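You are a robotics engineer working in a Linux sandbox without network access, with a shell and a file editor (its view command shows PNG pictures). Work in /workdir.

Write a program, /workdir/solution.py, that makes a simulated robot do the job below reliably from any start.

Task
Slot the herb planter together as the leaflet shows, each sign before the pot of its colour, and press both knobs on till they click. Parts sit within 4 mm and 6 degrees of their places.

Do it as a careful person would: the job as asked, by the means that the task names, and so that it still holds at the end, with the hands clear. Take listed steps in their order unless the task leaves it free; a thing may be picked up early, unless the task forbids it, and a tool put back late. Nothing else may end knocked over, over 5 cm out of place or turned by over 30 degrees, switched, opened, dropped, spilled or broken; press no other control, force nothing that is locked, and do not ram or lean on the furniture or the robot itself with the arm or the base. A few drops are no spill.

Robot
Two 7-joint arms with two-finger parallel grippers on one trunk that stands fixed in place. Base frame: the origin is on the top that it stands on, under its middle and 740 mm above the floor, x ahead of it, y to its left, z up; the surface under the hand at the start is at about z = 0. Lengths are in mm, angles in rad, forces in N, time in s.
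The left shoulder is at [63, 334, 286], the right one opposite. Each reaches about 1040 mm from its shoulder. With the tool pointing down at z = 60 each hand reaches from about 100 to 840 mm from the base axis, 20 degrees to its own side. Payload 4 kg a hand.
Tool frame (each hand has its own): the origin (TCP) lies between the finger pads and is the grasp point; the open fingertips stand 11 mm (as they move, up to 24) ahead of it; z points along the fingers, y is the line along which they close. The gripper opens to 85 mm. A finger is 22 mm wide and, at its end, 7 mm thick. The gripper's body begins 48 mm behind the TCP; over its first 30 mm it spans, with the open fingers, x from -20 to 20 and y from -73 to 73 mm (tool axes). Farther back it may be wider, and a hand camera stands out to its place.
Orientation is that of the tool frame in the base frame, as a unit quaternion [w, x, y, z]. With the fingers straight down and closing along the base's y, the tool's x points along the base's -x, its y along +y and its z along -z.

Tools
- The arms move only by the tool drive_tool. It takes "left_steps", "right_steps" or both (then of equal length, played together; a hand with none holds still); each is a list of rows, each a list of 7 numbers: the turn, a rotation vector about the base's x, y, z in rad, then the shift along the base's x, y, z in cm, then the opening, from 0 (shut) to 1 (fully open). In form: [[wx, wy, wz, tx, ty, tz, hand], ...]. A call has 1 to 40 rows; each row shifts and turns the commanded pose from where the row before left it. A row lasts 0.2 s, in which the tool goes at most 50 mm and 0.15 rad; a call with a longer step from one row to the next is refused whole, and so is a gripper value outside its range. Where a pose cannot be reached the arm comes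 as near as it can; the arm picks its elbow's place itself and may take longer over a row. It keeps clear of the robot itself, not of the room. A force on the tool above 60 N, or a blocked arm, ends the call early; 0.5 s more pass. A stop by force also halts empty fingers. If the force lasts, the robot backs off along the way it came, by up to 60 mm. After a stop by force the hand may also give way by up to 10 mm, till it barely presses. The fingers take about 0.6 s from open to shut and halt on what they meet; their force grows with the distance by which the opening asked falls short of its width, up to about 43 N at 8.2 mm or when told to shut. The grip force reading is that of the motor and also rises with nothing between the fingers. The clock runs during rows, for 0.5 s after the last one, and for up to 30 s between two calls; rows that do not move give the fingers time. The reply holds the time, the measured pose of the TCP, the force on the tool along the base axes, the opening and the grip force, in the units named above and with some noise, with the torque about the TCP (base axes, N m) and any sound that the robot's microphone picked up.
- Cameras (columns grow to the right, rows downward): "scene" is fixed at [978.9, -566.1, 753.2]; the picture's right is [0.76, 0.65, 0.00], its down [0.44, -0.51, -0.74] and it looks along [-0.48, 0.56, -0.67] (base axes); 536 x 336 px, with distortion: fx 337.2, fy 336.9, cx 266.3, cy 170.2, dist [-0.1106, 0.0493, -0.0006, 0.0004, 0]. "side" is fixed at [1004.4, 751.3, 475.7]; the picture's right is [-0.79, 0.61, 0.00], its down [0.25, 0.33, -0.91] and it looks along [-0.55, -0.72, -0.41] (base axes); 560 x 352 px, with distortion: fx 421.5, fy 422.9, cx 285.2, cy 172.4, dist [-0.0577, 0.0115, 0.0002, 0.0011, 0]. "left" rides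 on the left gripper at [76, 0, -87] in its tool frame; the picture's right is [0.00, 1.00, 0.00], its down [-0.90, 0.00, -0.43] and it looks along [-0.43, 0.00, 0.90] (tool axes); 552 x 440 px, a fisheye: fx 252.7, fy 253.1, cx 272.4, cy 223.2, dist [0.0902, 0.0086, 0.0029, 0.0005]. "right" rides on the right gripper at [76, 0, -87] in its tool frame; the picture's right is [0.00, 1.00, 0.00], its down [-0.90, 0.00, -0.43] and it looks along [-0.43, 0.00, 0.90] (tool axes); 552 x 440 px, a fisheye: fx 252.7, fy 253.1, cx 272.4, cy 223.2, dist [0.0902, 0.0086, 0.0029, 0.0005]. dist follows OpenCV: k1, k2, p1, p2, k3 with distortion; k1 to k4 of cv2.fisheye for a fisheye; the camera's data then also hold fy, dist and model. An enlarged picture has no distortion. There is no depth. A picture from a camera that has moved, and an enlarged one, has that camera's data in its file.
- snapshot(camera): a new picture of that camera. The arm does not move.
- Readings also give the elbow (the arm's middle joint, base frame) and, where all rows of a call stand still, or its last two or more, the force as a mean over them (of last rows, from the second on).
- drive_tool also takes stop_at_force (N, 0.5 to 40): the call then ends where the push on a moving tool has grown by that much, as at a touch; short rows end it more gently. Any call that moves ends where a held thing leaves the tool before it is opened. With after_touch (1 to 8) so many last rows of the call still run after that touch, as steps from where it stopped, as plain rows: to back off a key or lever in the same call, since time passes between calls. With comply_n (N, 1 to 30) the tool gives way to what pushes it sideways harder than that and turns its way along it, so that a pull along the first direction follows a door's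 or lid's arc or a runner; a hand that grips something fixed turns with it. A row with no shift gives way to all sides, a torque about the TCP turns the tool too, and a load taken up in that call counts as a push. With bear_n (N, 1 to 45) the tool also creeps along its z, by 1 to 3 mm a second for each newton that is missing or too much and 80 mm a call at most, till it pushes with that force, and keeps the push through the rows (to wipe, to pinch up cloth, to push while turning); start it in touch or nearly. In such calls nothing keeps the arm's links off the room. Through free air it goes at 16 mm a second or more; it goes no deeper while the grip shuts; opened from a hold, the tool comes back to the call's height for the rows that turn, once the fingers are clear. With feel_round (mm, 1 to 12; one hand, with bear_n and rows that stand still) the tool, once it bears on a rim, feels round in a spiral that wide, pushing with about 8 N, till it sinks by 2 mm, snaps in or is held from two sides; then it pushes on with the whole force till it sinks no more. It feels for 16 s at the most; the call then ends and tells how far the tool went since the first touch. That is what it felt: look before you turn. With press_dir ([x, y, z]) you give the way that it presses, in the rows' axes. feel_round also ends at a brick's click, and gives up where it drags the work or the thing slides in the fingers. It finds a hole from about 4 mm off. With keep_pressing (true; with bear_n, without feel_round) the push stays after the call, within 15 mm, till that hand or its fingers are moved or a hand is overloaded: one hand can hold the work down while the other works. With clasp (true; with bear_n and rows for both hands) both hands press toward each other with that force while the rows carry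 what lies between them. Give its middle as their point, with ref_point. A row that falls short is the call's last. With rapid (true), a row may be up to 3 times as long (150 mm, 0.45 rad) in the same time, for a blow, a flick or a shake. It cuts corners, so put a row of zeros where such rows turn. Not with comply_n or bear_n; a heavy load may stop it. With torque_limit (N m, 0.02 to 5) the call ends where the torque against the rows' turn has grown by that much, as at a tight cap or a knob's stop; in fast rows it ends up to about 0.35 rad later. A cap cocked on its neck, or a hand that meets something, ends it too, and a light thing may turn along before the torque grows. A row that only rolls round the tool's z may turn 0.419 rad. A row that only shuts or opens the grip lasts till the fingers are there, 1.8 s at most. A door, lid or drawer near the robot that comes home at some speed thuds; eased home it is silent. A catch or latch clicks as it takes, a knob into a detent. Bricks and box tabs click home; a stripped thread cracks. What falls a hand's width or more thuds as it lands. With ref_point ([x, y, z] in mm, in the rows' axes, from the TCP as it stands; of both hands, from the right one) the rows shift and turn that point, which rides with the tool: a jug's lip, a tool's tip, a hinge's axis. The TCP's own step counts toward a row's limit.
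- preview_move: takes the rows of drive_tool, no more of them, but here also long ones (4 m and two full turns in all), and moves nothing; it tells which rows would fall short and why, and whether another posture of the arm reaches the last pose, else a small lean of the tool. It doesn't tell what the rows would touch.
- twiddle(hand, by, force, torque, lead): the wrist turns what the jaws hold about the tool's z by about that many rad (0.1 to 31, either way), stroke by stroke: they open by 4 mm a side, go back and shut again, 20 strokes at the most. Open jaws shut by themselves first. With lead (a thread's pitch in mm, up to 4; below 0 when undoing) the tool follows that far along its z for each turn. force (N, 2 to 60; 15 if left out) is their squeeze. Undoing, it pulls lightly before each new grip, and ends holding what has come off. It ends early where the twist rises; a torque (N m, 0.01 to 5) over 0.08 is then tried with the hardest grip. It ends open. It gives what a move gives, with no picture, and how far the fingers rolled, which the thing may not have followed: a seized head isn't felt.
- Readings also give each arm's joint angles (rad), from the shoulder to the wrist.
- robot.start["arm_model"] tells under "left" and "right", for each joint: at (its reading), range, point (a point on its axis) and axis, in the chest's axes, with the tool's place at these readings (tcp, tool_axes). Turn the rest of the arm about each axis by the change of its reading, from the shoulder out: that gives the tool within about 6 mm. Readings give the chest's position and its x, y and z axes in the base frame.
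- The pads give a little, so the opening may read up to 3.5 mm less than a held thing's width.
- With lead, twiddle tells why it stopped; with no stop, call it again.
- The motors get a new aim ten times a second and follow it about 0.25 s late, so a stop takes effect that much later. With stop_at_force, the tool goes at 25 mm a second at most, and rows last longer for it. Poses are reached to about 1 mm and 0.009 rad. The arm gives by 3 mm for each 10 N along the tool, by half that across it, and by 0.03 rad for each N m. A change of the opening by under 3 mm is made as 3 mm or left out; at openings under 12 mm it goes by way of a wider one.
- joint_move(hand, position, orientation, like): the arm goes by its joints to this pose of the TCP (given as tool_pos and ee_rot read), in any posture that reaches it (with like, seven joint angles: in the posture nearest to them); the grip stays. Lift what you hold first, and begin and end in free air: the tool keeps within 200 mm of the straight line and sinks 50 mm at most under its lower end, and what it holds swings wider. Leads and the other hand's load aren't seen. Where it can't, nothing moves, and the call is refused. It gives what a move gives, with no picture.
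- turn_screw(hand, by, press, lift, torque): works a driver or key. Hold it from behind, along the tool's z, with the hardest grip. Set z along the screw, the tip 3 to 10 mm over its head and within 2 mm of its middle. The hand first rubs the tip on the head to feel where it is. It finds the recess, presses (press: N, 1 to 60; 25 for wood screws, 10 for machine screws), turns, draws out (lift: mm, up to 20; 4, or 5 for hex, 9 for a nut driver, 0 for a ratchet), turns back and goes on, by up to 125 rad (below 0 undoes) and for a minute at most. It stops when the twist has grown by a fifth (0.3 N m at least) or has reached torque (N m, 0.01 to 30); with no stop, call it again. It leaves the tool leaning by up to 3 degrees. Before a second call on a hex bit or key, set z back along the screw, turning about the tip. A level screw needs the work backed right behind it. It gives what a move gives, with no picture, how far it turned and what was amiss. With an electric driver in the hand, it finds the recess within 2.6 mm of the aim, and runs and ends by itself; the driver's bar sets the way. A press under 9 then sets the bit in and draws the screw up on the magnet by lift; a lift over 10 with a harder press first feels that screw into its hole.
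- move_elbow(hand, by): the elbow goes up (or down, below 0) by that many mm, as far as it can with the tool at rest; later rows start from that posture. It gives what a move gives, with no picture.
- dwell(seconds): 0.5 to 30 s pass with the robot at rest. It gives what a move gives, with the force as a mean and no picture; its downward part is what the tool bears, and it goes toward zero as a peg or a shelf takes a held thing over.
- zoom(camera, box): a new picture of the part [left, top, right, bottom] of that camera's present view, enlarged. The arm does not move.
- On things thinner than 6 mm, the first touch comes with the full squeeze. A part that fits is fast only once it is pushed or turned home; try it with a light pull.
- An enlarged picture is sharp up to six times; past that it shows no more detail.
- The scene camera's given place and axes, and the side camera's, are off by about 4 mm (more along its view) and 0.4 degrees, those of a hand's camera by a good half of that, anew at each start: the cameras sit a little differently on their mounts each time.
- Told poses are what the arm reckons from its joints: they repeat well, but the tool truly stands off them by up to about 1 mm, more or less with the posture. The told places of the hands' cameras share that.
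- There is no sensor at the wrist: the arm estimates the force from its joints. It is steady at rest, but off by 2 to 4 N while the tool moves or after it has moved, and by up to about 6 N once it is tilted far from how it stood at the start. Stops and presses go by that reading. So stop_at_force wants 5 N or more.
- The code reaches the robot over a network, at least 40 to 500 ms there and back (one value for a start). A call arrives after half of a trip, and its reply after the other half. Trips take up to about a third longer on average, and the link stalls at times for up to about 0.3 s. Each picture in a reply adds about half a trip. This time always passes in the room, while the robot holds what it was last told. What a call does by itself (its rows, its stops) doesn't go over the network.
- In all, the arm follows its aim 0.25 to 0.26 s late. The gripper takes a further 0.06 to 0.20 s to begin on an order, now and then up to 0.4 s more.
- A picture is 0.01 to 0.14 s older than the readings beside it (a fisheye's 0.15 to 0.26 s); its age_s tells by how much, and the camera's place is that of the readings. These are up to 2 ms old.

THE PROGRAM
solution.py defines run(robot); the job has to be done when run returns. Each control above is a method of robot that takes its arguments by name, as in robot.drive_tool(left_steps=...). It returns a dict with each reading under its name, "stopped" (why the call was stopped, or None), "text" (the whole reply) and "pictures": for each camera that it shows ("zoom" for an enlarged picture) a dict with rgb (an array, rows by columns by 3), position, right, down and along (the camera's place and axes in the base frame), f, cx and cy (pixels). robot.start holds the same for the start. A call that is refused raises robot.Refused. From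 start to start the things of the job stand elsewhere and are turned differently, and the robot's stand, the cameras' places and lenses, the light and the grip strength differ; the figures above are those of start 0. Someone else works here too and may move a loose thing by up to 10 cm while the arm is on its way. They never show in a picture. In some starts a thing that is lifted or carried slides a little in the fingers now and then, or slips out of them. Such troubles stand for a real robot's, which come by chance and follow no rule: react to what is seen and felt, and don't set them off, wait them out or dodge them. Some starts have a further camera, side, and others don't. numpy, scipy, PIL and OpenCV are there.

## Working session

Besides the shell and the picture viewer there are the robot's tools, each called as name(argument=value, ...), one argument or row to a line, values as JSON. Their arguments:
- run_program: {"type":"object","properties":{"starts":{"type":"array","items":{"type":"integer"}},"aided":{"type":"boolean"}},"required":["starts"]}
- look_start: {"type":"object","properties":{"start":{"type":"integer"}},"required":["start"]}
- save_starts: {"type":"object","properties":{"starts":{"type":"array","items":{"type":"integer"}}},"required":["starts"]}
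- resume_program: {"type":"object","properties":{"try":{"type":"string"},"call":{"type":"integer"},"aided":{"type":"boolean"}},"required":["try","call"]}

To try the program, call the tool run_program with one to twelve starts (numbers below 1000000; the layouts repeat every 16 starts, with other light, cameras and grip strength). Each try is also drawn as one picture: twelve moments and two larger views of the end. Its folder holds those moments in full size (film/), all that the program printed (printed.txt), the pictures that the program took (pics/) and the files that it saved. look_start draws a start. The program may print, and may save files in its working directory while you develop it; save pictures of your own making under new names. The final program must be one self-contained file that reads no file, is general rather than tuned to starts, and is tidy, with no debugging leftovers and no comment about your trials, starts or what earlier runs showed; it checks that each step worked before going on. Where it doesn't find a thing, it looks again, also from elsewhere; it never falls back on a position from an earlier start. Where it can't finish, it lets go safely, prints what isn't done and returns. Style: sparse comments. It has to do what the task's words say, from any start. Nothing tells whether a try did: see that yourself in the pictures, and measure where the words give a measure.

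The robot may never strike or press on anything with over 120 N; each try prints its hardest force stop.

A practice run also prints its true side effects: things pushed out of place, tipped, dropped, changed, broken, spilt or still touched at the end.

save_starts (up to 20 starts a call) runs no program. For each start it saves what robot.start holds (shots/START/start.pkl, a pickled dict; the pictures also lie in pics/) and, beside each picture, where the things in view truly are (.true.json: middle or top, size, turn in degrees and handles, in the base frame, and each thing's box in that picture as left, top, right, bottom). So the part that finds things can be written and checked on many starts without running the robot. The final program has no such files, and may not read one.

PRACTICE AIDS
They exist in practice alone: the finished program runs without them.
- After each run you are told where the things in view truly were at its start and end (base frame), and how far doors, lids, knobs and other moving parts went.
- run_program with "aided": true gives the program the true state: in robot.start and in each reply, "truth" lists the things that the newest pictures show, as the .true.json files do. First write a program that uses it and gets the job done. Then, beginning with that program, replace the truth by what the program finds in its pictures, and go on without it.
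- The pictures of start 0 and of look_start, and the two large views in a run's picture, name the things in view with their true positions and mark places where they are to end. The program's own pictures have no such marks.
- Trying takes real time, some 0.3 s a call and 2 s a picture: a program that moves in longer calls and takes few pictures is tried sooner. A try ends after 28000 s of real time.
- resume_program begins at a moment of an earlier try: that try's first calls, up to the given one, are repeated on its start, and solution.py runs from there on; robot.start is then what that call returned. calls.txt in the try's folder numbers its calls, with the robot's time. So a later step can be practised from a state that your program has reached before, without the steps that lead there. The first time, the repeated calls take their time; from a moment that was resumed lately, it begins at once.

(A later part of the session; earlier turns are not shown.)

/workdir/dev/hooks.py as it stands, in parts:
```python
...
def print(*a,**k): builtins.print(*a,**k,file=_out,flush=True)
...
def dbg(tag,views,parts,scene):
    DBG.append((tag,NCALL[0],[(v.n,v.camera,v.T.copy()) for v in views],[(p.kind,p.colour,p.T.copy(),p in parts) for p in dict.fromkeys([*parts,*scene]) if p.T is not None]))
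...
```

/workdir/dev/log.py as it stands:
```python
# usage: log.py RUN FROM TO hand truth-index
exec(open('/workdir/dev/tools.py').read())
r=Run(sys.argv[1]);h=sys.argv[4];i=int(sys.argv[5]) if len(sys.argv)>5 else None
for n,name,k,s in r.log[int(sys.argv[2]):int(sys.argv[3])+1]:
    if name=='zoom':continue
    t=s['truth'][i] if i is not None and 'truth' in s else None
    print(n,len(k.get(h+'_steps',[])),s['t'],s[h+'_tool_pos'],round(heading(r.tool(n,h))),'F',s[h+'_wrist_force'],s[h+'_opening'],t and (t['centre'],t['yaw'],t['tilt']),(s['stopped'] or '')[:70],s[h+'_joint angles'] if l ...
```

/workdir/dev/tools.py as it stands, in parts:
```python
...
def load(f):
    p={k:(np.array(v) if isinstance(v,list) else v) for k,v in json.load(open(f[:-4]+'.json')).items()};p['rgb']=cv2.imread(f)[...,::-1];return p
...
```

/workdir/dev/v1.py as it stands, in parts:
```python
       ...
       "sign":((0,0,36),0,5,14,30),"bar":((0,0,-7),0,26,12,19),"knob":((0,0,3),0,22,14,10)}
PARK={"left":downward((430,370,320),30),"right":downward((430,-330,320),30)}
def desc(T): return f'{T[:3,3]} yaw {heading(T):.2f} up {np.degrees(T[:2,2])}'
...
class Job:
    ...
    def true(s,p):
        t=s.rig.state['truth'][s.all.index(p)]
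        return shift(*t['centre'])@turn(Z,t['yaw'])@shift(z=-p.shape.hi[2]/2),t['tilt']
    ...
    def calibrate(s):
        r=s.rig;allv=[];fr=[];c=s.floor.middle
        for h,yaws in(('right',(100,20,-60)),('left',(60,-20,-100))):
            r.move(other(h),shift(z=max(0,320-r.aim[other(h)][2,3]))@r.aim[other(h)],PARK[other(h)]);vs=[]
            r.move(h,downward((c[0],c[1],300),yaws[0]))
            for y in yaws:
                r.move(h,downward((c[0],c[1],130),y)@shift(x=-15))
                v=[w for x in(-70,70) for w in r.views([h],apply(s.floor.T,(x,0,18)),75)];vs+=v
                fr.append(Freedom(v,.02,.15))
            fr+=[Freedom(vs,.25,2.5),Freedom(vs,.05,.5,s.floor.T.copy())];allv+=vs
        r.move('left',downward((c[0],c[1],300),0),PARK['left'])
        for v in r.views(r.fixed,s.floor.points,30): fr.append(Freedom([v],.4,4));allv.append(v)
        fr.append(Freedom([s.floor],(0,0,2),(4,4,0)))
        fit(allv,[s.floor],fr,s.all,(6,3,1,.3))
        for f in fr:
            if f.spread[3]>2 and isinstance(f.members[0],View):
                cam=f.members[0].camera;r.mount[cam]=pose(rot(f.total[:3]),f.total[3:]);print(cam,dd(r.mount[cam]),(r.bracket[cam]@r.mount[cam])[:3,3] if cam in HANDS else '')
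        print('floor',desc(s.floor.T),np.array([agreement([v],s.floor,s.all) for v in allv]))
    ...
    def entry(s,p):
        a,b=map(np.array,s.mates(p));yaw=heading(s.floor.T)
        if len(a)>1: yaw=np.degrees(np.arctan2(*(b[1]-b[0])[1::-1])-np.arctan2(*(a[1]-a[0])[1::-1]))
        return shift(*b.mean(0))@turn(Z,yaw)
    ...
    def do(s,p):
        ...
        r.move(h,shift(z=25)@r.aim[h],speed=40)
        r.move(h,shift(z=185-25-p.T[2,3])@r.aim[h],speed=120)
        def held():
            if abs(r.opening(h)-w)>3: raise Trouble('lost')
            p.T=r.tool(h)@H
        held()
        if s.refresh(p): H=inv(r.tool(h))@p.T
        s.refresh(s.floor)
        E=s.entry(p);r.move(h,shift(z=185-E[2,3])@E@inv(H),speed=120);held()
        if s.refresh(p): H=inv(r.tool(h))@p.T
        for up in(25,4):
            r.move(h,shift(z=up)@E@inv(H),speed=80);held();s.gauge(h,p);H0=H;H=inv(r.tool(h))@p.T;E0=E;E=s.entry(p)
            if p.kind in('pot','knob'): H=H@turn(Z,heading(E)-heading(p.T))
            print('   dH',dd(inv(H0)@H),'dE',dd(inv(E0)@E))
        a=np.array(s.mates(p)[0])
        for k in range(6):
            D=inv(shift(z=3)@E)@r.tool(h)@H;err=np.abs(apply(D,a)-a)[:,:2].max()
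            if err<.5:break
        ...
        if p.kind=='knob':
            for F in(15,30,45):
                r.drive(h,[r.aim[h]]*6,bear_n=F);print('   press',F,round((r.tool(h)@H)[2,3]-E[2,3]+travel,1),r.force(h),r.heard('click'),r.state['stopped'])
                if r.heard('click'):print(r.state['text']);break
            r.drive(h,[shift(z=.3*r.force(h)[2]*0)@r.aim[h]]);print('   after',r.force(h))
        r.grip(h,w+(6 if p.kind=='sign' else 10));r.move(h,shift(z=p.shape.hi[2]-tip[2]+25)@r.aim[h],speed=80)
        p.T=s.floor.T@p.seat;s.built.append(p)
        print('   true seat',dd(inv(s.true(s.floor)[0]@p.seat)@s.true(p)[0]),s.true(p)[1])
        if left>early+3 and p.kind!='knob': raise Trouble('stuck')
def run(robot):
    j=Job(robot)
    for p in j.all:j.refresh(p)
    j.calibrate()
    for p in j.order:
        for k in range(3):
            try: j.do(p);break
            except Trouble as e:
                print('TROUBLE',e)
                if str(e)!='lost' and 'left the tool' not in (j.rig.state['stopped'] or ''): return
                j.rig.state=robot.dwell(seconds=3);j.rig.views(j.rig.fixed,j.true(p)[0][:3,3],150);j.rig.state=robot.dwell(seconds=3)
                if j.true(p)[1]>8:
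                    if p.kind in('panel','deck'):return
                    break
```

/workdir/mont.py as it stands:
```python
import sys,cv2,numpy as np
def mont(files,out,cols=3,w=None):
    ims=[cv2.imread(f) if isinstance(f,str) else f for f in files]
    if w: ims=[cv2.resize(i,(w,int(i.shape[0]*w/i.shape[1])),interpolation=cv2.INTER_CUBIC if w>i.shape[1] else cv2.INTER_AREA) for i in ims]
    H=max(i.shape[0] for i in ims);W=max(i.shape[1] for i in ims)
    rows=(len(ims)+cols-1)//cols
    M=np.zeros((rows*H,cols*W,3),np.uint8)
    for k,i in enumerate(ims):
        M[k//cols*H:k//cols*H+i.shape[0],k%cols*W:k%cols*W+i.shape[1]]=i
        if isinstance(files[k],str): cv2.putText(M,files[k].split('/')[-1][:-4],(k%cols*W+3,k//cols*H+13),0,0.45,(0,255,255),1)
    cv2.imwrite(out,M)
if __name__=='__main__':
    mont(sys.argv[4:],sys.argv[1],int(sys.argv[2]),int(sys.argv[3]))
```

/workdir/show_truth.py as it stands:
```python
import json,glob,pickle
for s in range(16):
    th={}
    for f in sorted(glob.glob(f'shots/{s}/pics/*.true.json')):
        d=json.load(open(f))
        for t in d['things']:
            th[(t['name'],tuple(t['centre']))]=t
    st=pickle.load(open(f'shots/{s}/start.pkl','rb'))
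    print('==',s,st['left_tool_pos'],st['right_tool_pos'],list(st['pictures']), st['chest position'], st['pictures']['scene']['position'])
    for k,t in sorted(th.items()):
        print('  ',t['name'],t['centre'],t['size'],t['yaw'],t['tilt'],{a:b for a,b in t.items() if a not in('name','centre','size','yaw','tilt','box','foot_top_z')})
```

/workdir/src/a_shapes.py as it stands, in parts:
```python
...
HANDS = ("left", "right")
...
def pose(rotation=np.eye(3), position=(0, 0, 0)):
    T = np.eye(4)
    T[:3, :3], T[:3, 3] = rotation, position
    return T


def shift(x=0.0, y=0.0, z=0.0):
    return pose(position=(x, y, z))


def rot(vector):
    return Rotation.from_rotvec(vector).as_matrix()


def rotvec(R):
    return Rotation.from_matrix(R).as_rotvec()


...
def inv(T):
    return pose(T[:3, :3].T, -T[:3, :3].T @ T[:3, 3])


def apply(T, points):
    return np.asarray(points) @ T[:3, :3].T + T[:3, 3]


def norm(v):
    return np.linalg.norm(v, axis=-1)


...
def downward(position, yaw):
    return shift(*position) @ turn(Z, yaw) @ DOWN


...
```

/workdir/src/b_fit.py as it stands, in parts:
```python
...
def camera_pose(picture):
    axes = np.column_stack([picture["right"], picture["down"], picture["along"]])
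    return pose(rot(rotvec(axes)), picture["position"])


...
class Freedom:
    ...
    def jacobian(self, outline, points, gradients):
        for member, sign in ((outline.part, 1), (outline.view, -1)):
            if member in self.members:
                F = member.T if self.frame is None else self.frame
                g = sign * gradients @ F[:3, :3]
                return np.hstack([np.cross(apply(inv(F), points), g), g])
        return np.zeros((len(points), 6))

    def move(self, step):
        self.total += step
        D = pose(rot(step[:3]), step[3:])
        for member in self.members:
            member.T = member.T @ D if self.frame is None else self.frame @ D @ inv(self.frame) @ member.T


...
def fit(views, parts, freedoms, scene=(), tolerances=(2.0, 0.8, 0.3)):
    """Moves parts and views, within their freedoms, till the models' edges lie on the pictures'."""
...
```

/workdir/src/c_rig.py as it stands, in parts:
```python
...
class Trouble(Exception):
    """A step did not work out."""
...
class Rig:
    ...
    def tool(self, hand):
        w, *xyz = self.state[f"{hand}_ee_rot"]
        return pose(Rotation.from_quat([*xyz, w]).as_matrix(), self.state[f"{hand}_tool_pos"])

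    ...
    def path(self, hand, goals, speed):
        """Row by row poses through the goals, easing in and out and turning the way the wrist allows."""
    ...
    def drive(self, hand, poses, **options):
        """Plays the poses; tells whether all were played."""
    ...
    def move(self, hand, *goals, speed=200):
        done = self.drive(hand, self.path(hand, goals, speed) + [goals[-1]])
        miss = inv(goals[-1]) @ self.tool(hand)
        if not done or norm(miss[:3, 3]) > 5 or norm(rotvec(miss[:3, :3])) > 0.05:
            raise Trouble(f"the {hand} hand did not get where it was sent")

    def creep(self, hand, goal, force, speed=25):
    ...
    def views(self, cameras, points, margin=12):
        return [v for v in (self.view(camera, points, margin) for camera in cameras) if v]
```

```bash
cd /workdir; cat runs/010_start0/out.txt; echo; tail -n 8 runs/010_start6/out.txt; python3 dev/log.py 10.6 0 60 left 1 q
```

```text
right [ 0.39 -0.69 -0.95] [-0.04 -0.06  0.06] [ 76.93  -1.46 -87.66]
left [-0.14  0.02 -0.49] [ 0.05  0.27 -0.21] [ 76.29  -0.53 -87.55]
scene [-4.91  1.25  1.11] [-0.21  0.09 -0.11] 
side [ 0.   -1.87  3.92] [-0.02 -0.   -0.14] 
floor [434.96 -28.06  -0.  ] yaw 89.65 up [-0. -0.] [0.95 0.89 0.75 0.76 0.86 0.95 0.13 0.34 0.31 0.43 0.25 0.66 0.95 0.76]
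== panel 52.8 25
   pick [425.74 385.42   3.59] yaw 85.51 up [ 0.14 -0.01] true [427. 384.   6.] 0 [0.75 0.75 0.81]
   grip 6.0 [-0.5 -1.6  8.9]
   MOVED panel [ 1.75 -0.12  2.61] 0
   MOVED panel [-0.65 -0.02 -3.5 ] 0
   ag [0.63 0.94 0.88 0.74]
   dH [ 1.35  1.72 -3.85] [-0.24  0.16 -0.2 ] dE [ 2.69  2.22 -3.17] [ 0.    0.   -0.03]
   MOVED floor [ 2.2  -0.66  3.03] 0
   MOVED panel [ 2.73 -1.25  3.24] 0
   ag [0.64 0.9  0.84 0.73]
   dH [-0.53 -0.25  0.69] [-0.05  0.21  0.04] dE [0.02 0.29 0.02] [ 0.    0.   -0.04]
   aligned 2 0.23529332413987225
   in True 0.6 [-1.4  2.3  5.8]
   true seat [0. 0. 0.] [0. 0. 0.] 0
== panel 101.4 50
   pick [430.8  434.89   5.01] yaw 85.45 up [-0.03  0.06] true [431. 434.   6.] 0 [0.57 0.85 0.8 ]
   grip 6.0 [ 0.1 -0.4  0.6]
   MOVED floor [ 2.42 -0.68  2.98] 0
   ag [0.63 0.92 0.81 0.79]
   dH [ 0.29  1.69 -2.16] [0.07 0.46 0.13] dE [ 0.68  2.02 -3.08] [ 0.    0.   -0.07]
   MOVED floor [ 2.15 -0.64  2.33] 0
   MOVED panel [ 2.71 -0.71  2.75] 0
   ag [0.63 0.89 0.75 0.85]
   dH [-0.17  0.13 -0.09] [0.05 0.05 0.07] dE [-0.07 -0.09  0.05] [ 0.    0.   -0.05]
   aligned 0 0.19943272193970013
   in False -0.0 [0.3 0.1 1.6]
   true seat [ 0. -1.  0.] [0. 0. 0.] 0
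== rail 145.5 73
   pick [ 444.49 -305.33    5.68] yaw 88.55 up [-0.35 -0.23] true [ 445. -304.    6.] 0 [0.48 0.64 0.75]
   grip 6.0 [-0.4  2.   2.1]
   MOVED floor [ 2.16 -0.58  2.44] 0
   ag [0.61 0.64 0.83 0.78 0.79]
   dH [-0.04 -0.26  1.02] [-0.1   0.01 -0.23] dE [-2.61 -3.19  2.98] [0.   0.   0.08]
   MOVED floor [-1.8   2.4  -2.68] 0
   ag [0.66 0.74 0.82 0.79 0.82]
   dH [0.2  0.35 0.24] [0.31 0.09 0.03] dE [ 0.13  0.25 -0.53] [ 0.    0.   -0.08]
   aligned 5 0.9324799399084375
   in False 2.2 [-1.5  1.6  1.4]
   true seat [1. 0. 0.] [ 0.  0. -1.] 0
== rail 201.7 105
   pick [ 405.83 -304.55    5.68] yaw 88.61 up [ 0.63 -0.05] true [ 407. -303.    6.] 0 [0.6  0.85 0.77]
   grip 6.0 [-0.7  1.8  1.2]
   ag [0.63 0.58 0.84 0.83 0.88]
   dH [0.15 0.03 0.57] [0.21 0.02 0.3 ] dE [-0.12 -0.1  -1.24] [ 0.    0.   -0.16]
   ag [0.71 0.82 0.87 0.84 0.93]
   dH [-0.41 -0.23 -0.16] [-0.    0.07  0.03] dE [-0.28 -0.05  0.12] [0.   0.   0.06]
   aligned 0 0.4341632767349576
   in False 2.7 [-0.5  1.9  1.4]
   true seat [0. 0. 0.] [ 0.  0. -1.] 0
== deck 245.6 130
   pick [ 580.04 -308.4    19.73] yaw 88.69 up [-0.02 -0.03] true [ 580. -307.   20.] 0 [0.65 0.64 0.81]
   grip 18.9 [-0.4  1.8  1.2]
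   ag [0.67 0.92 0.89 0.84 0.9 ]
   dH [-1.22 -0.35  0.23] [-0.04 -0.01 -0.  ] dE [-0.01  0.33  0.56] [ 0.    0.   -0.16]
   ag [0.66 0.93 0.87 0.77 0.89]
   dH [ 0.31  0.02 -0.15] [-0.   -0.03 -0.02] dE [ 0.41 -0.04 -0.02] [ 0.    0.   -0.08]
   aligned 2 0.4990696736101367
   in False 2.2 [0.1 0.6 1.1]
   true seat [1. 0. 0.] [0. 0. 0.] 0
== green pot 296.0 157
   pick [387.68 227.46   2.72] yaw 45.14 up [0.13 0.26] true [390. 228.   6.] 0 [0.68 0.67 0.81]
   grip 55.6 [ 0.  -0.8  0.9]
   MOVED green pot [1.2  1.14 4.08] 1
   ag [0.72 0.68 0.54 0.6 ]
   dH [-0.22  2.41 -4.74] [-0.61  0.8   0.24] dE [ 1.92  3.27 -3.85] [ 0.    0.   -0.03]
   MOVED floor [2.3  0.65 3.33] 0
   MOVED green pot [3.1  0.12 4.2 ] 0
   ag [0.73 0.71 0.54 0.62]
   dH [-0.83 -0.02  0.91] [-0.06  0.19  0.08] dE [0.07 0.51 0.11] [ 0.    0.   -0.03]
   aligned 1 0.2867781909678959
   in True 2.0 [-0.4  1.7  7.7]
TROUBLE the left hand did not get where it was sent

left [ 2.53 -1.66 -2.41] [-0.03  0.21 -0.21] [ 77.8    1.93 -88.81]
scene [-3.51  0.27  2.23] [-0.07  0.03  0.16] 
side [-0.67 -2.56 -0.16] [-0.21 -0.14  0.06] 
floor [593.09  11.58   0.  ] yaw 92.96 up [ 0. -0.] [0.98 0.9  0.77 0.76 0.89 0.98 0.95 0.87 0.74 0.75 0.88 0.97 0.78 0.8 ]
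== panel 43.9 25
   pick [488.49 387.84   5.32] yaw 82.24 up [-0.13  0.37] true [489. 390.   6.] 0 [0.69 0.68 0.79]
   grip 6.0 [-2.  -0.4  4.2]
TROUBLE the left hand did not get where it was sent
0 0 0.0 [449.2, 304.8, 260.1] 180 F [0.0, 0.0, 0.0] 85.2 ([489.0, 390.0, 81.0], 82.0, 0)  [-0.803, 0.632, -1.414, 1.705, 0.637, 1.37, 2.421]
1 33 7.3 [431.1, 370.0, 320.1] 30 F [-0.7, -0.9, 0.2] 85.2 ([489.0, 390.0, 81.0], 82.0, 0)  [-0.574, 0.202, -0.564, 1.625, 0.105, 1.347, -0.529]
2 0 10.5 [431.2, 370.0, 320.1] 30 F [-0.6, -0.9, 0.3] 85.2 ([489.0, 390.0, 81.0], 82.0, 0)  [-0.574, 0.202, -0.564, 1.625, 0.105, 1.347, -0.529]
3 0 12.7 [431.2, 370.0, 320.1] 30 F [-0.6, -0.9, 0.3] 85.2 ([489.0, 390.0, 81.0], 82.0, 0)  [-0.574, 0.202, -0.564, 1.625, 0.105, 1.347, -0.529]
6 0 16.2 [431.2, 370.0, 320.1] 30 F [-0.7, -0.9, 0.3] 85.2 ([489.0, 390.0, 81.0], 82.0, 0)  [-0.574, 0.202, -0.564, 1.625, 0.105, 1.347, -0.529]
9 0 19.7 [431.2, 370.0, 320.1] 30 F [-0.6, -0.9, 0.4] 85.2 ([489.0, 390.0, 81.0], 82.0, 0)  [-0.574, 0.202, -0.564, 1.625, 0.105, 1.347, -0.529]
12 0 24.9 [431.2, 370.0, 320.1] 30 F [-0.6, -0.9, 0.2] 85.2 ([489.0, 390.0, 81.0], 82.0, 0)  [-0.574, 0.202, -0.564, 1.625, 0.105, 1.347, -0.529]
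13 13 28.1 [594.0, 11.7, 299.5] 60 F [-1.1, -0.1, -0.7] 85.2 ([489.0, 390.0, 81.0], 82.0, 0)  [0.419, 0.859, -0.428, 0.609, 0.325, 1.714, -1.707]
14 8 30.3 [586.3, -0.7, 129.9] 60 F [-1.2, -0.4, -0.2] 85.2 ([489.0, 390.0, 81.0], 82.0, 0)  [0.382, 0.935, -0.424, 1.028, 0.36, 1.246, -1.812]
17 13 33.8 [579.8, 17.0, 130.1] -20 F [0.2, -1.6, -0.7] 85.2 ([489.0, 390.0, 81.0], 82.0, 0)  [0.23, 0.97, -0.737, 1.1, 0.62, 1.278, -0.56]
20 13 37.4 [596.3, 27.1, 129.7] -100 F [-1.2, -1.3, 0.1] 85.2 ([489.0, 390.0, 81.0], 82.0, 0)  [0.14, 1.075, -0.997, 1.052, 0.852, 1.388, 0.768]
23 28 43.9 [430.5, 371.2, 320.4] 30 F [-1.6, -0.5, -1.9] 85.2 ([489.0, 390.0, 81.0], 82.0, 0)  [-0.724, 0.23, -0.759, 1.621, 0.159, 1.354, -0.578]
26 13 48.3 [489.0, 390.7, 206.4] -8 F [1.3, -0.4, 0.5] 24.0 ([489.0, 390.0, 81.0], 82.0, 0)  [-0.681, 0.532, -0.817, 1.677, 0.424, 1.126, -0.112]
30 5 50.5 [489.0, 389.6, 187.9] -8 F [-1.7, -1.7, 1.6] 24.0 ([489.0, 390.0, 81.0], 82.0, 0)  [-0.674, 0.552, -0.799, 1.714, 0.436, 1.066, -0.134]
31 16 54.3 [488.3, 389.5, 118.8] -8 F [-1.8, -1.5, 0.9] 24.0 ([489.0, 390.0, 81.0], 82.0, 0)  [-0.623, 0.651, -0.728, 1.812, 0.539, 0.892, -0.22]
32 2 55.7 [488.6, 389.8, 120.6] -8 F [-2.0, -0.4, 4.2] 6.0 ([489.0, 390.0, 81.0], 82.0, 0)  [-0.625, 0.646, -0.73, 1.812, 0.538, 0.894, -0.218]
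33 7 57.7 [488.7, 389.7, 144.3] -8 F [-1.2, -1.0, -0.5] 6.0 ([489.0, 390.0, 105.0], 82.0, 0)  [-0.642, 0.611, -0.756, 1.78, 0.497, 0.953, -0.185]
34 10 60.3 [488.7, 389.4, 298.7] -8 F [-0.2, 0.4, -0.2] 6.0 ([489.0, 390.0, 259.0], 82.0, 0)  [-0.724, 0.443, -0.885, 1.489, 0.34, 1.374, -0.045]
35 24 65.3 [590.8, -59.9, 300.0] 2 F [-0.8, -0.4, -1.9] 6.0 ([592.0, -60.0, 261.0], 92.0, 0)  [0.627, 1.108, -0.571, 0.045, 0.565, 1.998, -0.682]
```

```bash
cd /workdir; python3 dev/log.py 10.0 0 26 left 1 q;python3 dev/log.py 10.0 170 200 left 7 q; python3 - <<'E'
import pickle
st=pickle.load(open('shots/0/start.pkl','rb'))
print(st.keys()); print(st['arm_model'])
for s in range(16):
    st=pickle.load(open(f'shots/{s}/start.pkl','rb'));print(s,st['left_joint angles'],st['right_joint angles'],st['chest position'],list(st['pictures']))
E
```

```text
0 0 0.0 [482.0, 418.0, 290.9] 180 F [0.0, -0.2, -0.1] 85.2 ([427.0, 384.0, 81.0], 86.0, 0)  [0.586, 0.517, 1.262, 1.564, -0.496, 1.426, -2.424]
1 26 6.2 [430.6, 370.8, 319.9] 30 F [0.5, -0.5, -0.2] 85.2 ([427.0, 384.0, 81.0], 86.0, 0)  [0.443, 0.169, 0.668, 1.662, -0.11, 1.344, -0.283]
2 0 9.7 [430.7, 370.8, 319.8] 30 F [0.5, -0.6, -0.3] 85.2 ([427.0, 384.0, 81.0], 86.0, 0)  [0.443, 0.171, 0.668, 1.662, -0.11, 1.346, -0.283]
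3 0 12.3 [430.7, 370.9, 319.9] 30 F [0.5, -0.5, -0.3] 85.2 ([427.0, 384.0, 81.0], 86.0, 0)  [0.443, 0.171, 0.668, 1.662, -0.11, 1.346, -0.283]
6 0 17.2 [430.7, 370.9, 319.8] 30 F [0.5, -0.5, -0.3] 85.2 ([427.0, 384.0, 81.0], 86.0, 0)  [0.443, 0.171, 0.668, 1.662, -0.11, 1.346, -0.283]
9 0 22.2 [430.7, 370.8, 319.8] 30 F [0.6, -0.5, -0.4] 85.2 ([427.0, 384.0, 81.0], 86.0, 0)  [0.443, 0.171, 0.668, 1.662, -0.11, 1.346, -0.283]
12 0 28.8 [430.7, 370.8, 319.8] 30 F [0.6, -0.6, -0.3] 85.2 ([427.0, 384.0, 81.0], 86.0, 0)  [0.443, 0.171, 0.668, 1.662, -0.11, 1.346, -0.283]
13 13 32.4 [435.4, -24.9, 299.6] 60 F [1.5, -0.1, -0.3] 85.2 ([427.0, 384.0, 81.0], 86.0, 0)  [1.063, 0.541, 0.557, 1.211, -0.276, 1.466, -1.595]
14 8 34.9 [427.6, -38.4, 129.8] 60 F [0.3, -0.3, -0.1] 85.2 ([427.0, 384.0, 81.0], 86.0, 0)  [1.084, 0.702, 0.51, 1.517, -0.38, 1.023, -1.525]
17 13 39.9 [420.9, -20.0, 129.7] -20 F [0.1, 0.2, 0.2] 85.2 ([427.0, 384.0, 81.0], 86.0, 0)  [0.846, 0.632, 0.127, 1.573, -0.094, 0.941, -0.337]
20 13 44.7 [438.2, -11.2, 130.3] -100 F [0.3, 0.2, 0.2] 85.2 ([427.0, 384.0, 81.0], 86.0, 0)  [0.59, 0.661, -0.227, 1.536, 0.166, 0.963, 0.878]
23 28 52.8 [430.5, 371.1, 320.4] 30 F [-0.2, -0.1, 0.2] 85.2 ([427.0, 384.0, 81.0], 86.0, 0)  [0.271, 0.161, 0.459, 1.653, -0.073, 1.347, -0.323]
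26 13 58.8 [427.2, 384.2, 205.9] -4 F [-0.1, 0.4, -0.6] 24.1 ([427.0, 384.0, 81.0], 86.0, 0)  [0.18, 0.276, 0.419, 1.908, -0.136, 0.99, 0.372]
174 5 331.4 [427.1, -95.8, 136.9] 48 F [0.2, 0.2, 1.4] 55.6 ([428.0, -94.0, 101.0], 89.0, 0)  [0.922, 0.757, 0.131, 1.297, -0.108, 1.114, -1.618]
179 2 335.9 [427.1, -94.4, 135.6] 48 F [0.4, -0.3, 0.9] 55.6 ([428.0, -93.0, 100.0], 89.0, 0)  [0.92, 0.756, 0.131, 1.304, -0.108, 1.108, -1.616]
180 20 340.9 [427.2, -95.5, 86.9] 48 F [-0.4, 1.7, 7.7] 55.6 ([429.0, -94.0, 51.0], 89.0, 1)  [0.922, 0.813, 0.126, 1.365, -0.119, 0.979, -1.607]
181 2 342.9 [427.2, -95.5, 86.9] 48 F [1.2, 0.7, -0.2] 66.0 ([428.0, -94.0, 49.0], 88.0, 0)  [0.922, 0.813, 0.126, 1.365, -0.119, 0.979, -1.609]
182 6 345.1 [427.1, -95.0, 118.4] 48 F [-0.4, 0.0, -1.1] 66.0 ([428.0, -94.0, 49.0], 88.0, 0)  [0.925, 0.775, 0.133, 1.326, -0.112, 1.063, -1.614]
dict_keys(['stopped', 'text', 't', 'left_tool_pos', 'left_ee_rot', 'left_wrist_force', 'left_wrist_torque', 'left_opening', 'left_grip_force', 'left_joint angles', 'left_elbow', 'right_tool_pos', 'right_ee_rot', 'right_wrist_force', 'right_wrist_torque', 'right_opening', 'right_grip_force', 'right_joint angles', 'right_elbow', 'chest position', 'chest axes', 'pictures', 'arm_model'])
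{'left': {'at': [0.58573, 0.51644, 1.2617, 1.56451, -0.49602, 1.42663, -2.42461], 'range': [[-3.05433, 3.05433], [-2.19911, 2.19911], [-3.05433, 3.05433], [0.03491, 2.53073], [-3.05433, 3.05433], [-2.04204, 2.04204], [-3.05433, 3.05433]], 'point': [[60.0, 330.0, -128.3], [63.0, 334.5, 0.0], [153.1, 282.4, 183.0], [242.9, 220.4, 362.9], [402.5, 350.5, 329.8], [482.0, 418.7, 314.4], [482.1, 418.4, 147.0]], 'axis': [[0.0, 0.0, -1.0], [0.5528, 0.8333, 0.0], [0.4114, -0.273, 0.8696], [-0.5221, 0.7115, 0.4703], [0.7497, 0.6458, -0.1447], [-0.6527, 0.7576, -0.0006], [-0.0004, -0.0011, -1.0]], 'slides': [False, False, False, False, False, False, False], 'tcp': [482.0, 418.3, 4.9], 'tool_axes': [[-1.0, 0.0057, 0.0004], [0.0057, 1.0, -0.0011], [-0.0004, -0.0011, -1.0]]}, 'right': {'at': [0.19897, 0.4311, -0.51993, 1.47393, 0.21764, 1.29469, 2.4007], 'range': [[-3.05433, 3.05433], [-2.19911, 2.19911], [-3.05433, 3.05433], [0.03491, 2.53073], [-3.05433, 3.05433], [-2.04204, 2.04204], [-3.05433, 3.05433]], 'point': [[60.0, -330.0, -128.3], [61.1, -335.3, 0.0], [148.5, -324.1, 191.2], [230.8, -301.9, 383.6], [375.1, -162.0, 328.0], [450.3, -93.3, 299.1], [450.1, -93.2, 131.6]], 'axis': [[0.0, 0.0, 1.0], [-0.1977, 0.9803, 0.0], [-0.4097, -0.0826, -0.9085], [-0.614, 0.7616, 0.2076], [-0.7112, -0.6478, 0.2731], [-0.6734, 0.7393, -0.0001], [0.0004, 0.0004, 1.0]], 'slides': [False, False, False, False, False, False, False], 'tcp': [450.1, -93.3, -10.4], 'tool_axes': [[-1.0, 0.0021, 0.0004], [0.0021, 1.0, -0.0004], [-0.0004, -0.0004, -1.0]]}}
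0 [0.586, 0.517, 1.262, 1.564, -0.496, 1.426, -2.424] [0.199, 0.431, -0.52, 1.473, 0.218, 1.295, 2.402] [0.3, -0.0, 285.7] ['scene', 'right', 'left', 'side']
1 [0.639, 0.524, 1.241, 1.566, -0.499, 1.412, -2.501] [0.328, 0.393, -0.347, 1.354, 0.133, 1.414, 2.47] [-0.1, -0.1, 285.7] ['scene', 'right', 'left', 'side']
2 [-0.841, 0.565, -1.517, 1.489, 0.565, 1.609, 2.501] [0.585, 0.291, -0.192, 1.553, 0.058, 1.302, 2.358] [-0.0, -0.0, 285.8] ['scene', 'right', 'left', 'side']
3 [-0.782, 0.426, -1.264, 1.489, 0.405, 1.52, 2.665] [0.531, 0.513, -0.195, 1.372, 0.099, 1.267, 2.41] [-0.0, -0.1, 285.7] ['scene', 'right', 'left', 'side']
4 [0.234, 0.417, 0.607, 1.408, -0.237, 1.389, -2.766] [-0.581, 0.506, -0.866, 1.593, 0.401, 1.229, 2.782] [0.0, 0.1, 285.7] ['scene', 'right', 'left', 'side']
5 [-0.691, 0.257, -0.916, 1.522, 0.204, 1.463, 2.911] [0.417, 0.476, -0.314, 1.386, 0.148, 1.302, 2.403] [-0.1, -0.2, 285.7] ['scene', 'right', 'left', 'side']
6 [-0.803, 0.632, -1.414, 1.705, 0.637, 1.37, 2.421] [0.604, 0.291, -0.173, 1.543, 0.056, 1.311, 2.356] [0.0, 0.1, 285.7] ['scene', 'right', 'left', 'side']
7 [-0.817, 0.515, -1.312, 1.67, 0.508, 1.356, 2.564] [0.731, 0.284, -0.024, 1.398, 0.003, 1.459, 2.388] [-0.0, 0.0, 285.7] ['scene', 'right', 'left', 'side']
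8 [0.222, 0.234, 0.506, 1.541, -0.115, 1.396, -2.845] [0.733, 0.325, -0.054, 1.449, 0.017, 1.367, 2.353] [0.1, -0.0, 285.7] ['scene', 'right', 'left', 'side']
9 [-0.541, 0.387, -0.981, 1.471, 0.323, 1.454, 2.698] [0.133, 0.417, -0.532, 1.595, 0.223, 1.192, 2.431] [0.1, -0.1, 285.9] ['scene', 'right', 'left', 'side']
10 [0.222, 0.264, 0.559, 1.599, -0.143, 1.319, -2.784] [0.761, 0.346, -0.04, 1.428, 0.012, 1.367, 2.339] [0.1, 0.1, 285.7] ['scene', 'right', 'left', 'side']
11 [0.675, 0.311, 1.124, 1.529, -0.281, 1.478, -2.684] [0.609, 0.269, -0.157, 1.459, 0.042, 1.417, 2.374] [-0.1, -0.1, 285.7] ['scene', 'right', 'left', 'side']
12 [0.401, 0.302, 0.866, 1.45, -0.229, 1.494, -2.683] [0.709, 0.333, -0.077, 1.532, 0.028, 1.276, 2.351] [-0.1, -0.1, 285.8] ['scene', 'right', 'left', 'side']
13 [0.398, 0.473, 1.038, 1.424, -0.405, 1.471, -2.508] [0.356, 0.468, -0.37, 1.436, 0.171, 1.271, 2.402] [-0.1, 0.0, 285.9] ['scene', 'right', 'left', 'side']
14 [0.377, 0.405, 0.679, 1.515, -0.26, 1.312, -2.813] [0.548, 0.258, -0.216, 1.518, 0.061, 1.372, 2.374] [0.1, 0.0, 285.6] ['scene', 'right', 'left', 'side']
15 [-0.686, 0.49, -1.211, 1.58, 0.464, 1.396, 2.573] [0.183, 0.436, -0.525, 1.518, 0.225, 1.246, 2.402] [0.1, 0.1, 285.9] ['scene', 'right', 'left', 'side']
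```

```bash
cd /workdir; python3 mont.py /tmp/a.png 4 500 $(for s in $(seq 0 15); do echo shots/$s/pics/000_scene.png; done); python3 show_truth.py | head -20; python3 show_truth.py | grep -i -v "pot\|sign\|knob\|rail\|panel\|deck\|bar\|==" 
```

```text
== 0 [482.0, 418.0, 290.9] [450.0, -93.4, 275.4] ['scene', 'right', 'left', 'side'] [0.3, -0.0, 285.7] [ 978.9 -566.1  753.2]
   basil sign [556.0, 210.0, 33.0] [52.0, 5.0, 54.0] 86.0 0 {}
   end panel [427.0, 384.0, 81.0] [6.0, 100.0, 150.0] 86.0 0 {}
   end panel [431.0, 432.0, 81.0] [6.0, 100.0, 150.0] 86.0 0 {}
   handle bar [488.0, -305.0, 25.0] [250.0, 26.0, 9.0] 89.0 0 {}
   herb pot [391.0, 226.0, 37.0] [56.0, 56.0, 62.0] 86.0 0 {}
   herb pot [398.0, 314.0, 37.0] [56.0, 56.0, 62.0] 86.0 0 {}
   herb pot [470.0, 264.0, 37.0] [56.0, 56.0, 62.0] 86.0 0 {}
   locking knob [539.0, 439.0, 15.0] [22.0, 22.0, 17.0] 167.0 0 {}
   locking knob [642.0, 324.0, 9.0] [22.0, 22.0, 17.0] -39.0 0 {}
   planter deck [580.0, -307.0, 23.0] [250.0, 104.0, 6.0] 89.0 0 {}
   planter floor [435.0, -26.0, 9.0] [250.0, 104.0, 18.0] 90.0 0 {}
   pot board [488.0, 317.0, 14.0] [270.0, 260.0, 28.0] 86.0 0 {}
   sage sign [567.0, 353.0, 33.0] [52.0, 5.0, 54.0] 86.0 0 {}
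   side rail [407.0, -303.0, 24.0] [250.0, 6.0, 36.0] 89.0 0 {}
   side rail [445.0, -304.0, 24.0] [250.0, 6.0, 36.0] 89.0 0 {}
   thyme sign [548.0, 282.0, 33.0] [52.0, 5.0, 54.0] 86.0 0 {}
== 1 [491.7, 389.4, 285.3] [451.8, -84.9, 318.3] ['scene', 'right', 'left', 'side'] [-0.1, -0.1, 285.7] [1082.   569.   650.4]
   basil sign [581.0, 225.0, 33.0] [52.0, 5.0, 54.0] 93.0 0 {}
   end panel [428.0, 429.0, 81.0] [6.0, 100.0, 150.0] 93.0 0 {}
   planter floor [435.0, -26.0, 9.0] [250.0, 104.0, 18.0] 90.0 0 {}
   planter floor [495.0, 29.0, 9.0] [250.0, 104.0, 18.0] 66.0 0 {}
   planter floor [501.0, 40.0, 9.0] [250.0, 104.0, 18.0] 80.0 0 {}
   planter leaflet [236.0, 33.0, 133.0] [420.0, 193.0, 265.0] 77.0 0 {}
   planter floor [525.0, 26.0, 9.0] [250.0, 104.0, 18.0] 103.0 0 {}
   planter leaflet [203.0, -13.0, 133.0] [420.0, 193.0, 265.0] 95.0 0 {}
   planter floor [515.0, 5.0, 9.0] [250.0, 104.0, 18.0] 114.0 0 {}
   planter floor [484.0, 20.0, 9.0] [250.0, 104.0, 18.0] 91.0 0 {}
   planter leaflet [207.0, 29.0, 133.0] [420.0, 193.0, 265.0] 76.0 0 {}
   planter floor [593.0, 12.0, 9.0] [250.0, 104.0, 18.0] 93.0 0 {}
   planter leaflet [228.0, -3.0, 133.0] [420.0, 193.0, 265.0] 96.0 0 {}
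   planter floor [567.0, 9.0, 9.0] [250.0, 104.0, 18.0] 103.0 0 {}
   planter floor [505.0, -4.0, 9.0] [250.0, 104.0, 18.0] 99.0 0 {}
   planter leaflet [216.0, 18.0, 133.0] [420.0, 193.0, 265.0] 89.0 0 {}
   planter floor [574.0, -7.0, 9.0] [250.0, 104.0, 18.0] 72.0 0 {}
   planter leaflet [249.0, -50.0, 133.0] [420.0, 193.0, 265.0] 75.0 0 {}
   planter floor [513.0, 37.0, 9.0] [250.0, 104.0, 18.0] 92.0 0 {}
   planter leaflet [181.0, 65.0, 133.0] [420.0, 193.0, 265.0] 90.0 0 {}
   planter floor [511.0, 37.0, 9.0] [250.0, 104.0, 18.0] 89.0 0 {}
   planter leaflet [229.0, 2.0, 133.0] [420.0, 193.0, 265.0] 97.0 0 {}
   planter floor [413.0, 30.0, 9.0] [250.0, 104.0, 18.0] 93.0 0 {}
   planter leaflet [174.0, -46.0, 133.0] [420.0, 193.0, 265.0] 91.0 0 {}
   planter floor [565.0, 30.0, 9.0] [250.0, 104.0, 18.0] 93.0 0 {}
   planter leaflet [183.0, -24.0, 133.0] [420.0, 193.0, 265.0] 91.0 0 {}
   planter floor [495.0, 16.0, 9.0] [250.0, 104.0, 18.0] 119.0 0 {}
   planter floor [492.0, 5.0, 9.0] [250.0, 104.0, 18.0] 96.0 0 {}Traceback (most recent call last):
  File "/workdir/show_truth.py", line 11, in <module>
    print('  ',t['name'],t['centre'],t['size'],t['yaw'],t['tilt'],{a:b for a,b in t.items() if a not in('name','centre','size','yaw','tilt','box','foot_top_z')})
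    ~~~~~^^^^^^^^^^^^^^^^^^^^^^^^^^^^^^^^^^^^^^^^^^^^^^^^^^^^^^^^^^^^^^^^^^^^^^^^^^^^^^^^^^^^^^^^^^^^^^^^^^^^^^^^^^^^^^^^^^^^^^^^^^^^^^^^^^^^^^^^^^^^^^^^^^^^^^^^
BrokenPipeError: [Errno 32] Broken pipe
```

View /tmp/a.png

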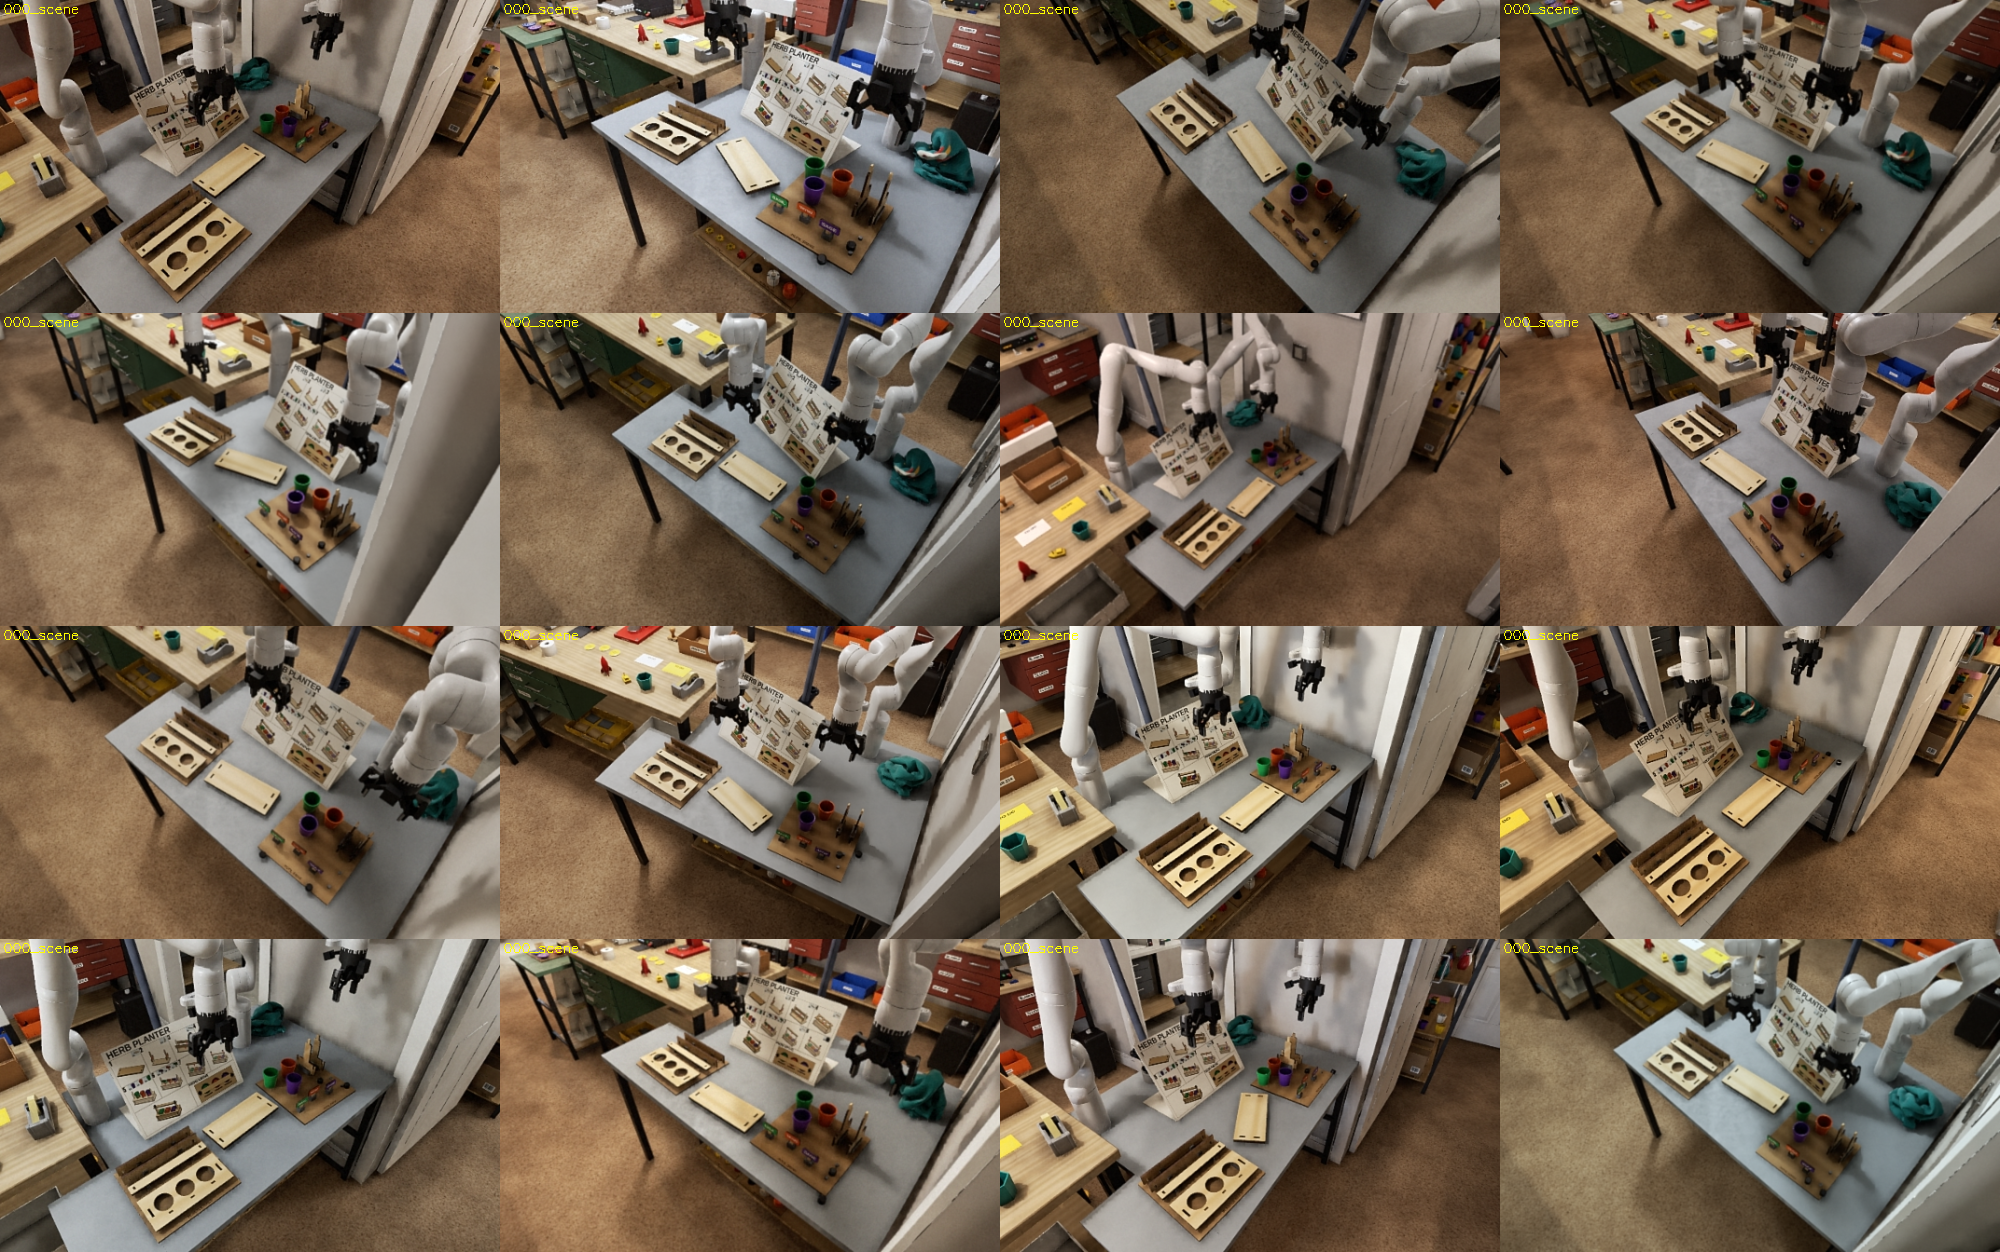

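```bash
cd /workdir; python3 - <<'E'
s=open('src/a_shapes.py').read()
s=s.replace('''def apply(T, points):''','''def rigid(T):
    return pose(rot(rotvec(T[:3, :3])), T[:3, 3])


def apply(T, points):''')
open('src/a_shapes.py','w').write(s)
s=open('src/b_fit.py').read()
s=s.replace('''            member.T = member.T @ D if self.frame is None else self.frame @ D @ inv(self.frame) @ member.T''','''            F = member.T if self.frame is None else self.frame
            member.T = rigid(F @ D @ inv(F) @ member.T)''')
s=s.replace('''    return pose(rot(rotvec(axes)), picture["position"])''','''    return rigid(pose(axes, picture["position"]))''')
open('src/b_fit.py','w').write(s)
s=open('src/c_rig.py').read()
s=s.replace('''        done = self.drive(hand, self.path(hand, goals, speed) + [goals[-1]])
        miss = inv(goals[-1]) @ self.tool(hand)
        if not done or norm(miss[:3, 3]) > 5 or norm(rotvec(miss[:3, :3])) > 0.05:
            raise Trouble(f"the {hand} hand did not get where it was sent")
''','''        for route in (goals, goals[-1:], goals[-1:]):
            if not self.drive(hand, self.path(hand, route, speed) + [route[-1]]):
                break
            miss = inv(route[-1]) @ self.tool(hand)
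            if norm(miss[:3, 3]) < 3 and norm(rotvec(miss[:3, :3])) < 0.04:
                return
        raise Trouble(f"the {hand} hand did not get where it was sent")
''')
open('src/c_rig.py','w').write(s)
s=open('dev/v1.py').read()
s=s.replace('PARK={"left":downward((430,370,320),30),"right":downward((430,-330,320),30)}','PARK={"left":downward((490,320,320),0),"right":downward((490,-310,320),0)}')
s=s.replace("""        r=s.rig;allv=[];fr=[];c=s.floor.middle
""","""        r=s.rig;allv=[];fr=[];c=s.floor.middle
        dbg('backs',r.views(['left'],np.vstack([p.points for p in s.signs])),[],s.all)
        for h in HANDS:r.move(h,shift(z=320-r.aim[h][2,3])@r.aim[h],PARK[h])
        for y in(-300,0,320): dbg('survey',r.views([h for h in HANDS if y*PARK[h][1,3]>=0]+r.fixed,[(x,y+d,0) for x in(300,510,720) for d in(-190,0,190)]),[],s.all)
        dbg('leaflet',r.views(HANDS,[(220,0,130)],230),[],s.all)
        pv=r.robot.preview_move(left_steps=[[0,0,0,0,0,-10,1],[0,0,0,60,0,0,1],[0,0,0,-60,0,0,1],[0,0,3.1,0,0,0,1],[0,0,1,0,0,0,1],[0,0,-3,0,0,0,1],[0,1.5,0,0,0,0,1]]);print({k:v for k,v in pv.items() if k not in('pictures','truth')})
        pv=r.robot.preview_move(left_steps=[[0,0,0,0,0,-10,1]]);print({k:v for k,v in pv.items() if k not in('pictures','truth')})
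""")
s=s.replace("downward((c[0],c[1],300)","downward((c[0],c[1],250)")
s=s.replace("""        fit(allv,[s.floor],fr,s.all,(6,3,1,.3))
""","""        fit(allv,[s.floor],fr,s.all,(12,8,6,3,1,.3));dbg('calib',allv,[s.floor],s.all)
""")
s=s.replace("""        E=s.entry(p);r.move(h,shift(z=185-E[2,3])@E@inv(H),speed=120);held()
""","""        E=s.entry(p);top=shift(z=185-E[2,3])@E@inv(H)
        if p is s.panels[0]: r.move(h,shift(y=200)@top,shift(z=-110)@top,speed=120)
        else: r.move(h,top,speed=120)
        held()
""")
s=s.replace("""        if left>early+3 and p.kind!='knob': raise Trouble('stuck')""","""        dbg('seated '+p.name,r.views([h]+r.fixed,p.points,25),[p],s.all)
        if abs(s.true(p)[0][2,3]-p.seat[2,3])>3 and p.kind!='knob': raise Trouble('stuck')""")
s=s.replace("""                if j.true(p)[1]>8:
""","""                r=j.rig
                for h in HANDS:
                    r.jaws[h]=85;r.move(h,shift(z=max(0,240-r.aim[h][2,3]))@r.aim[h],PARK[h])
                dbg('fallen '+p.name,r.views(list(HANDS)+r.fixed,j.true(p)[0][:3,3],200),[],j.all)
                if j.true(p)[1]>8:
""")
open('dev/v1.py','w').write(s)
E
cat src/[abc]*.py dev/v1.py dev/hooks.py > solution.py; python3 -c "import ast;ast.parse(open('/workdir/solution.py').read())"
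```

```text
(no output)
```

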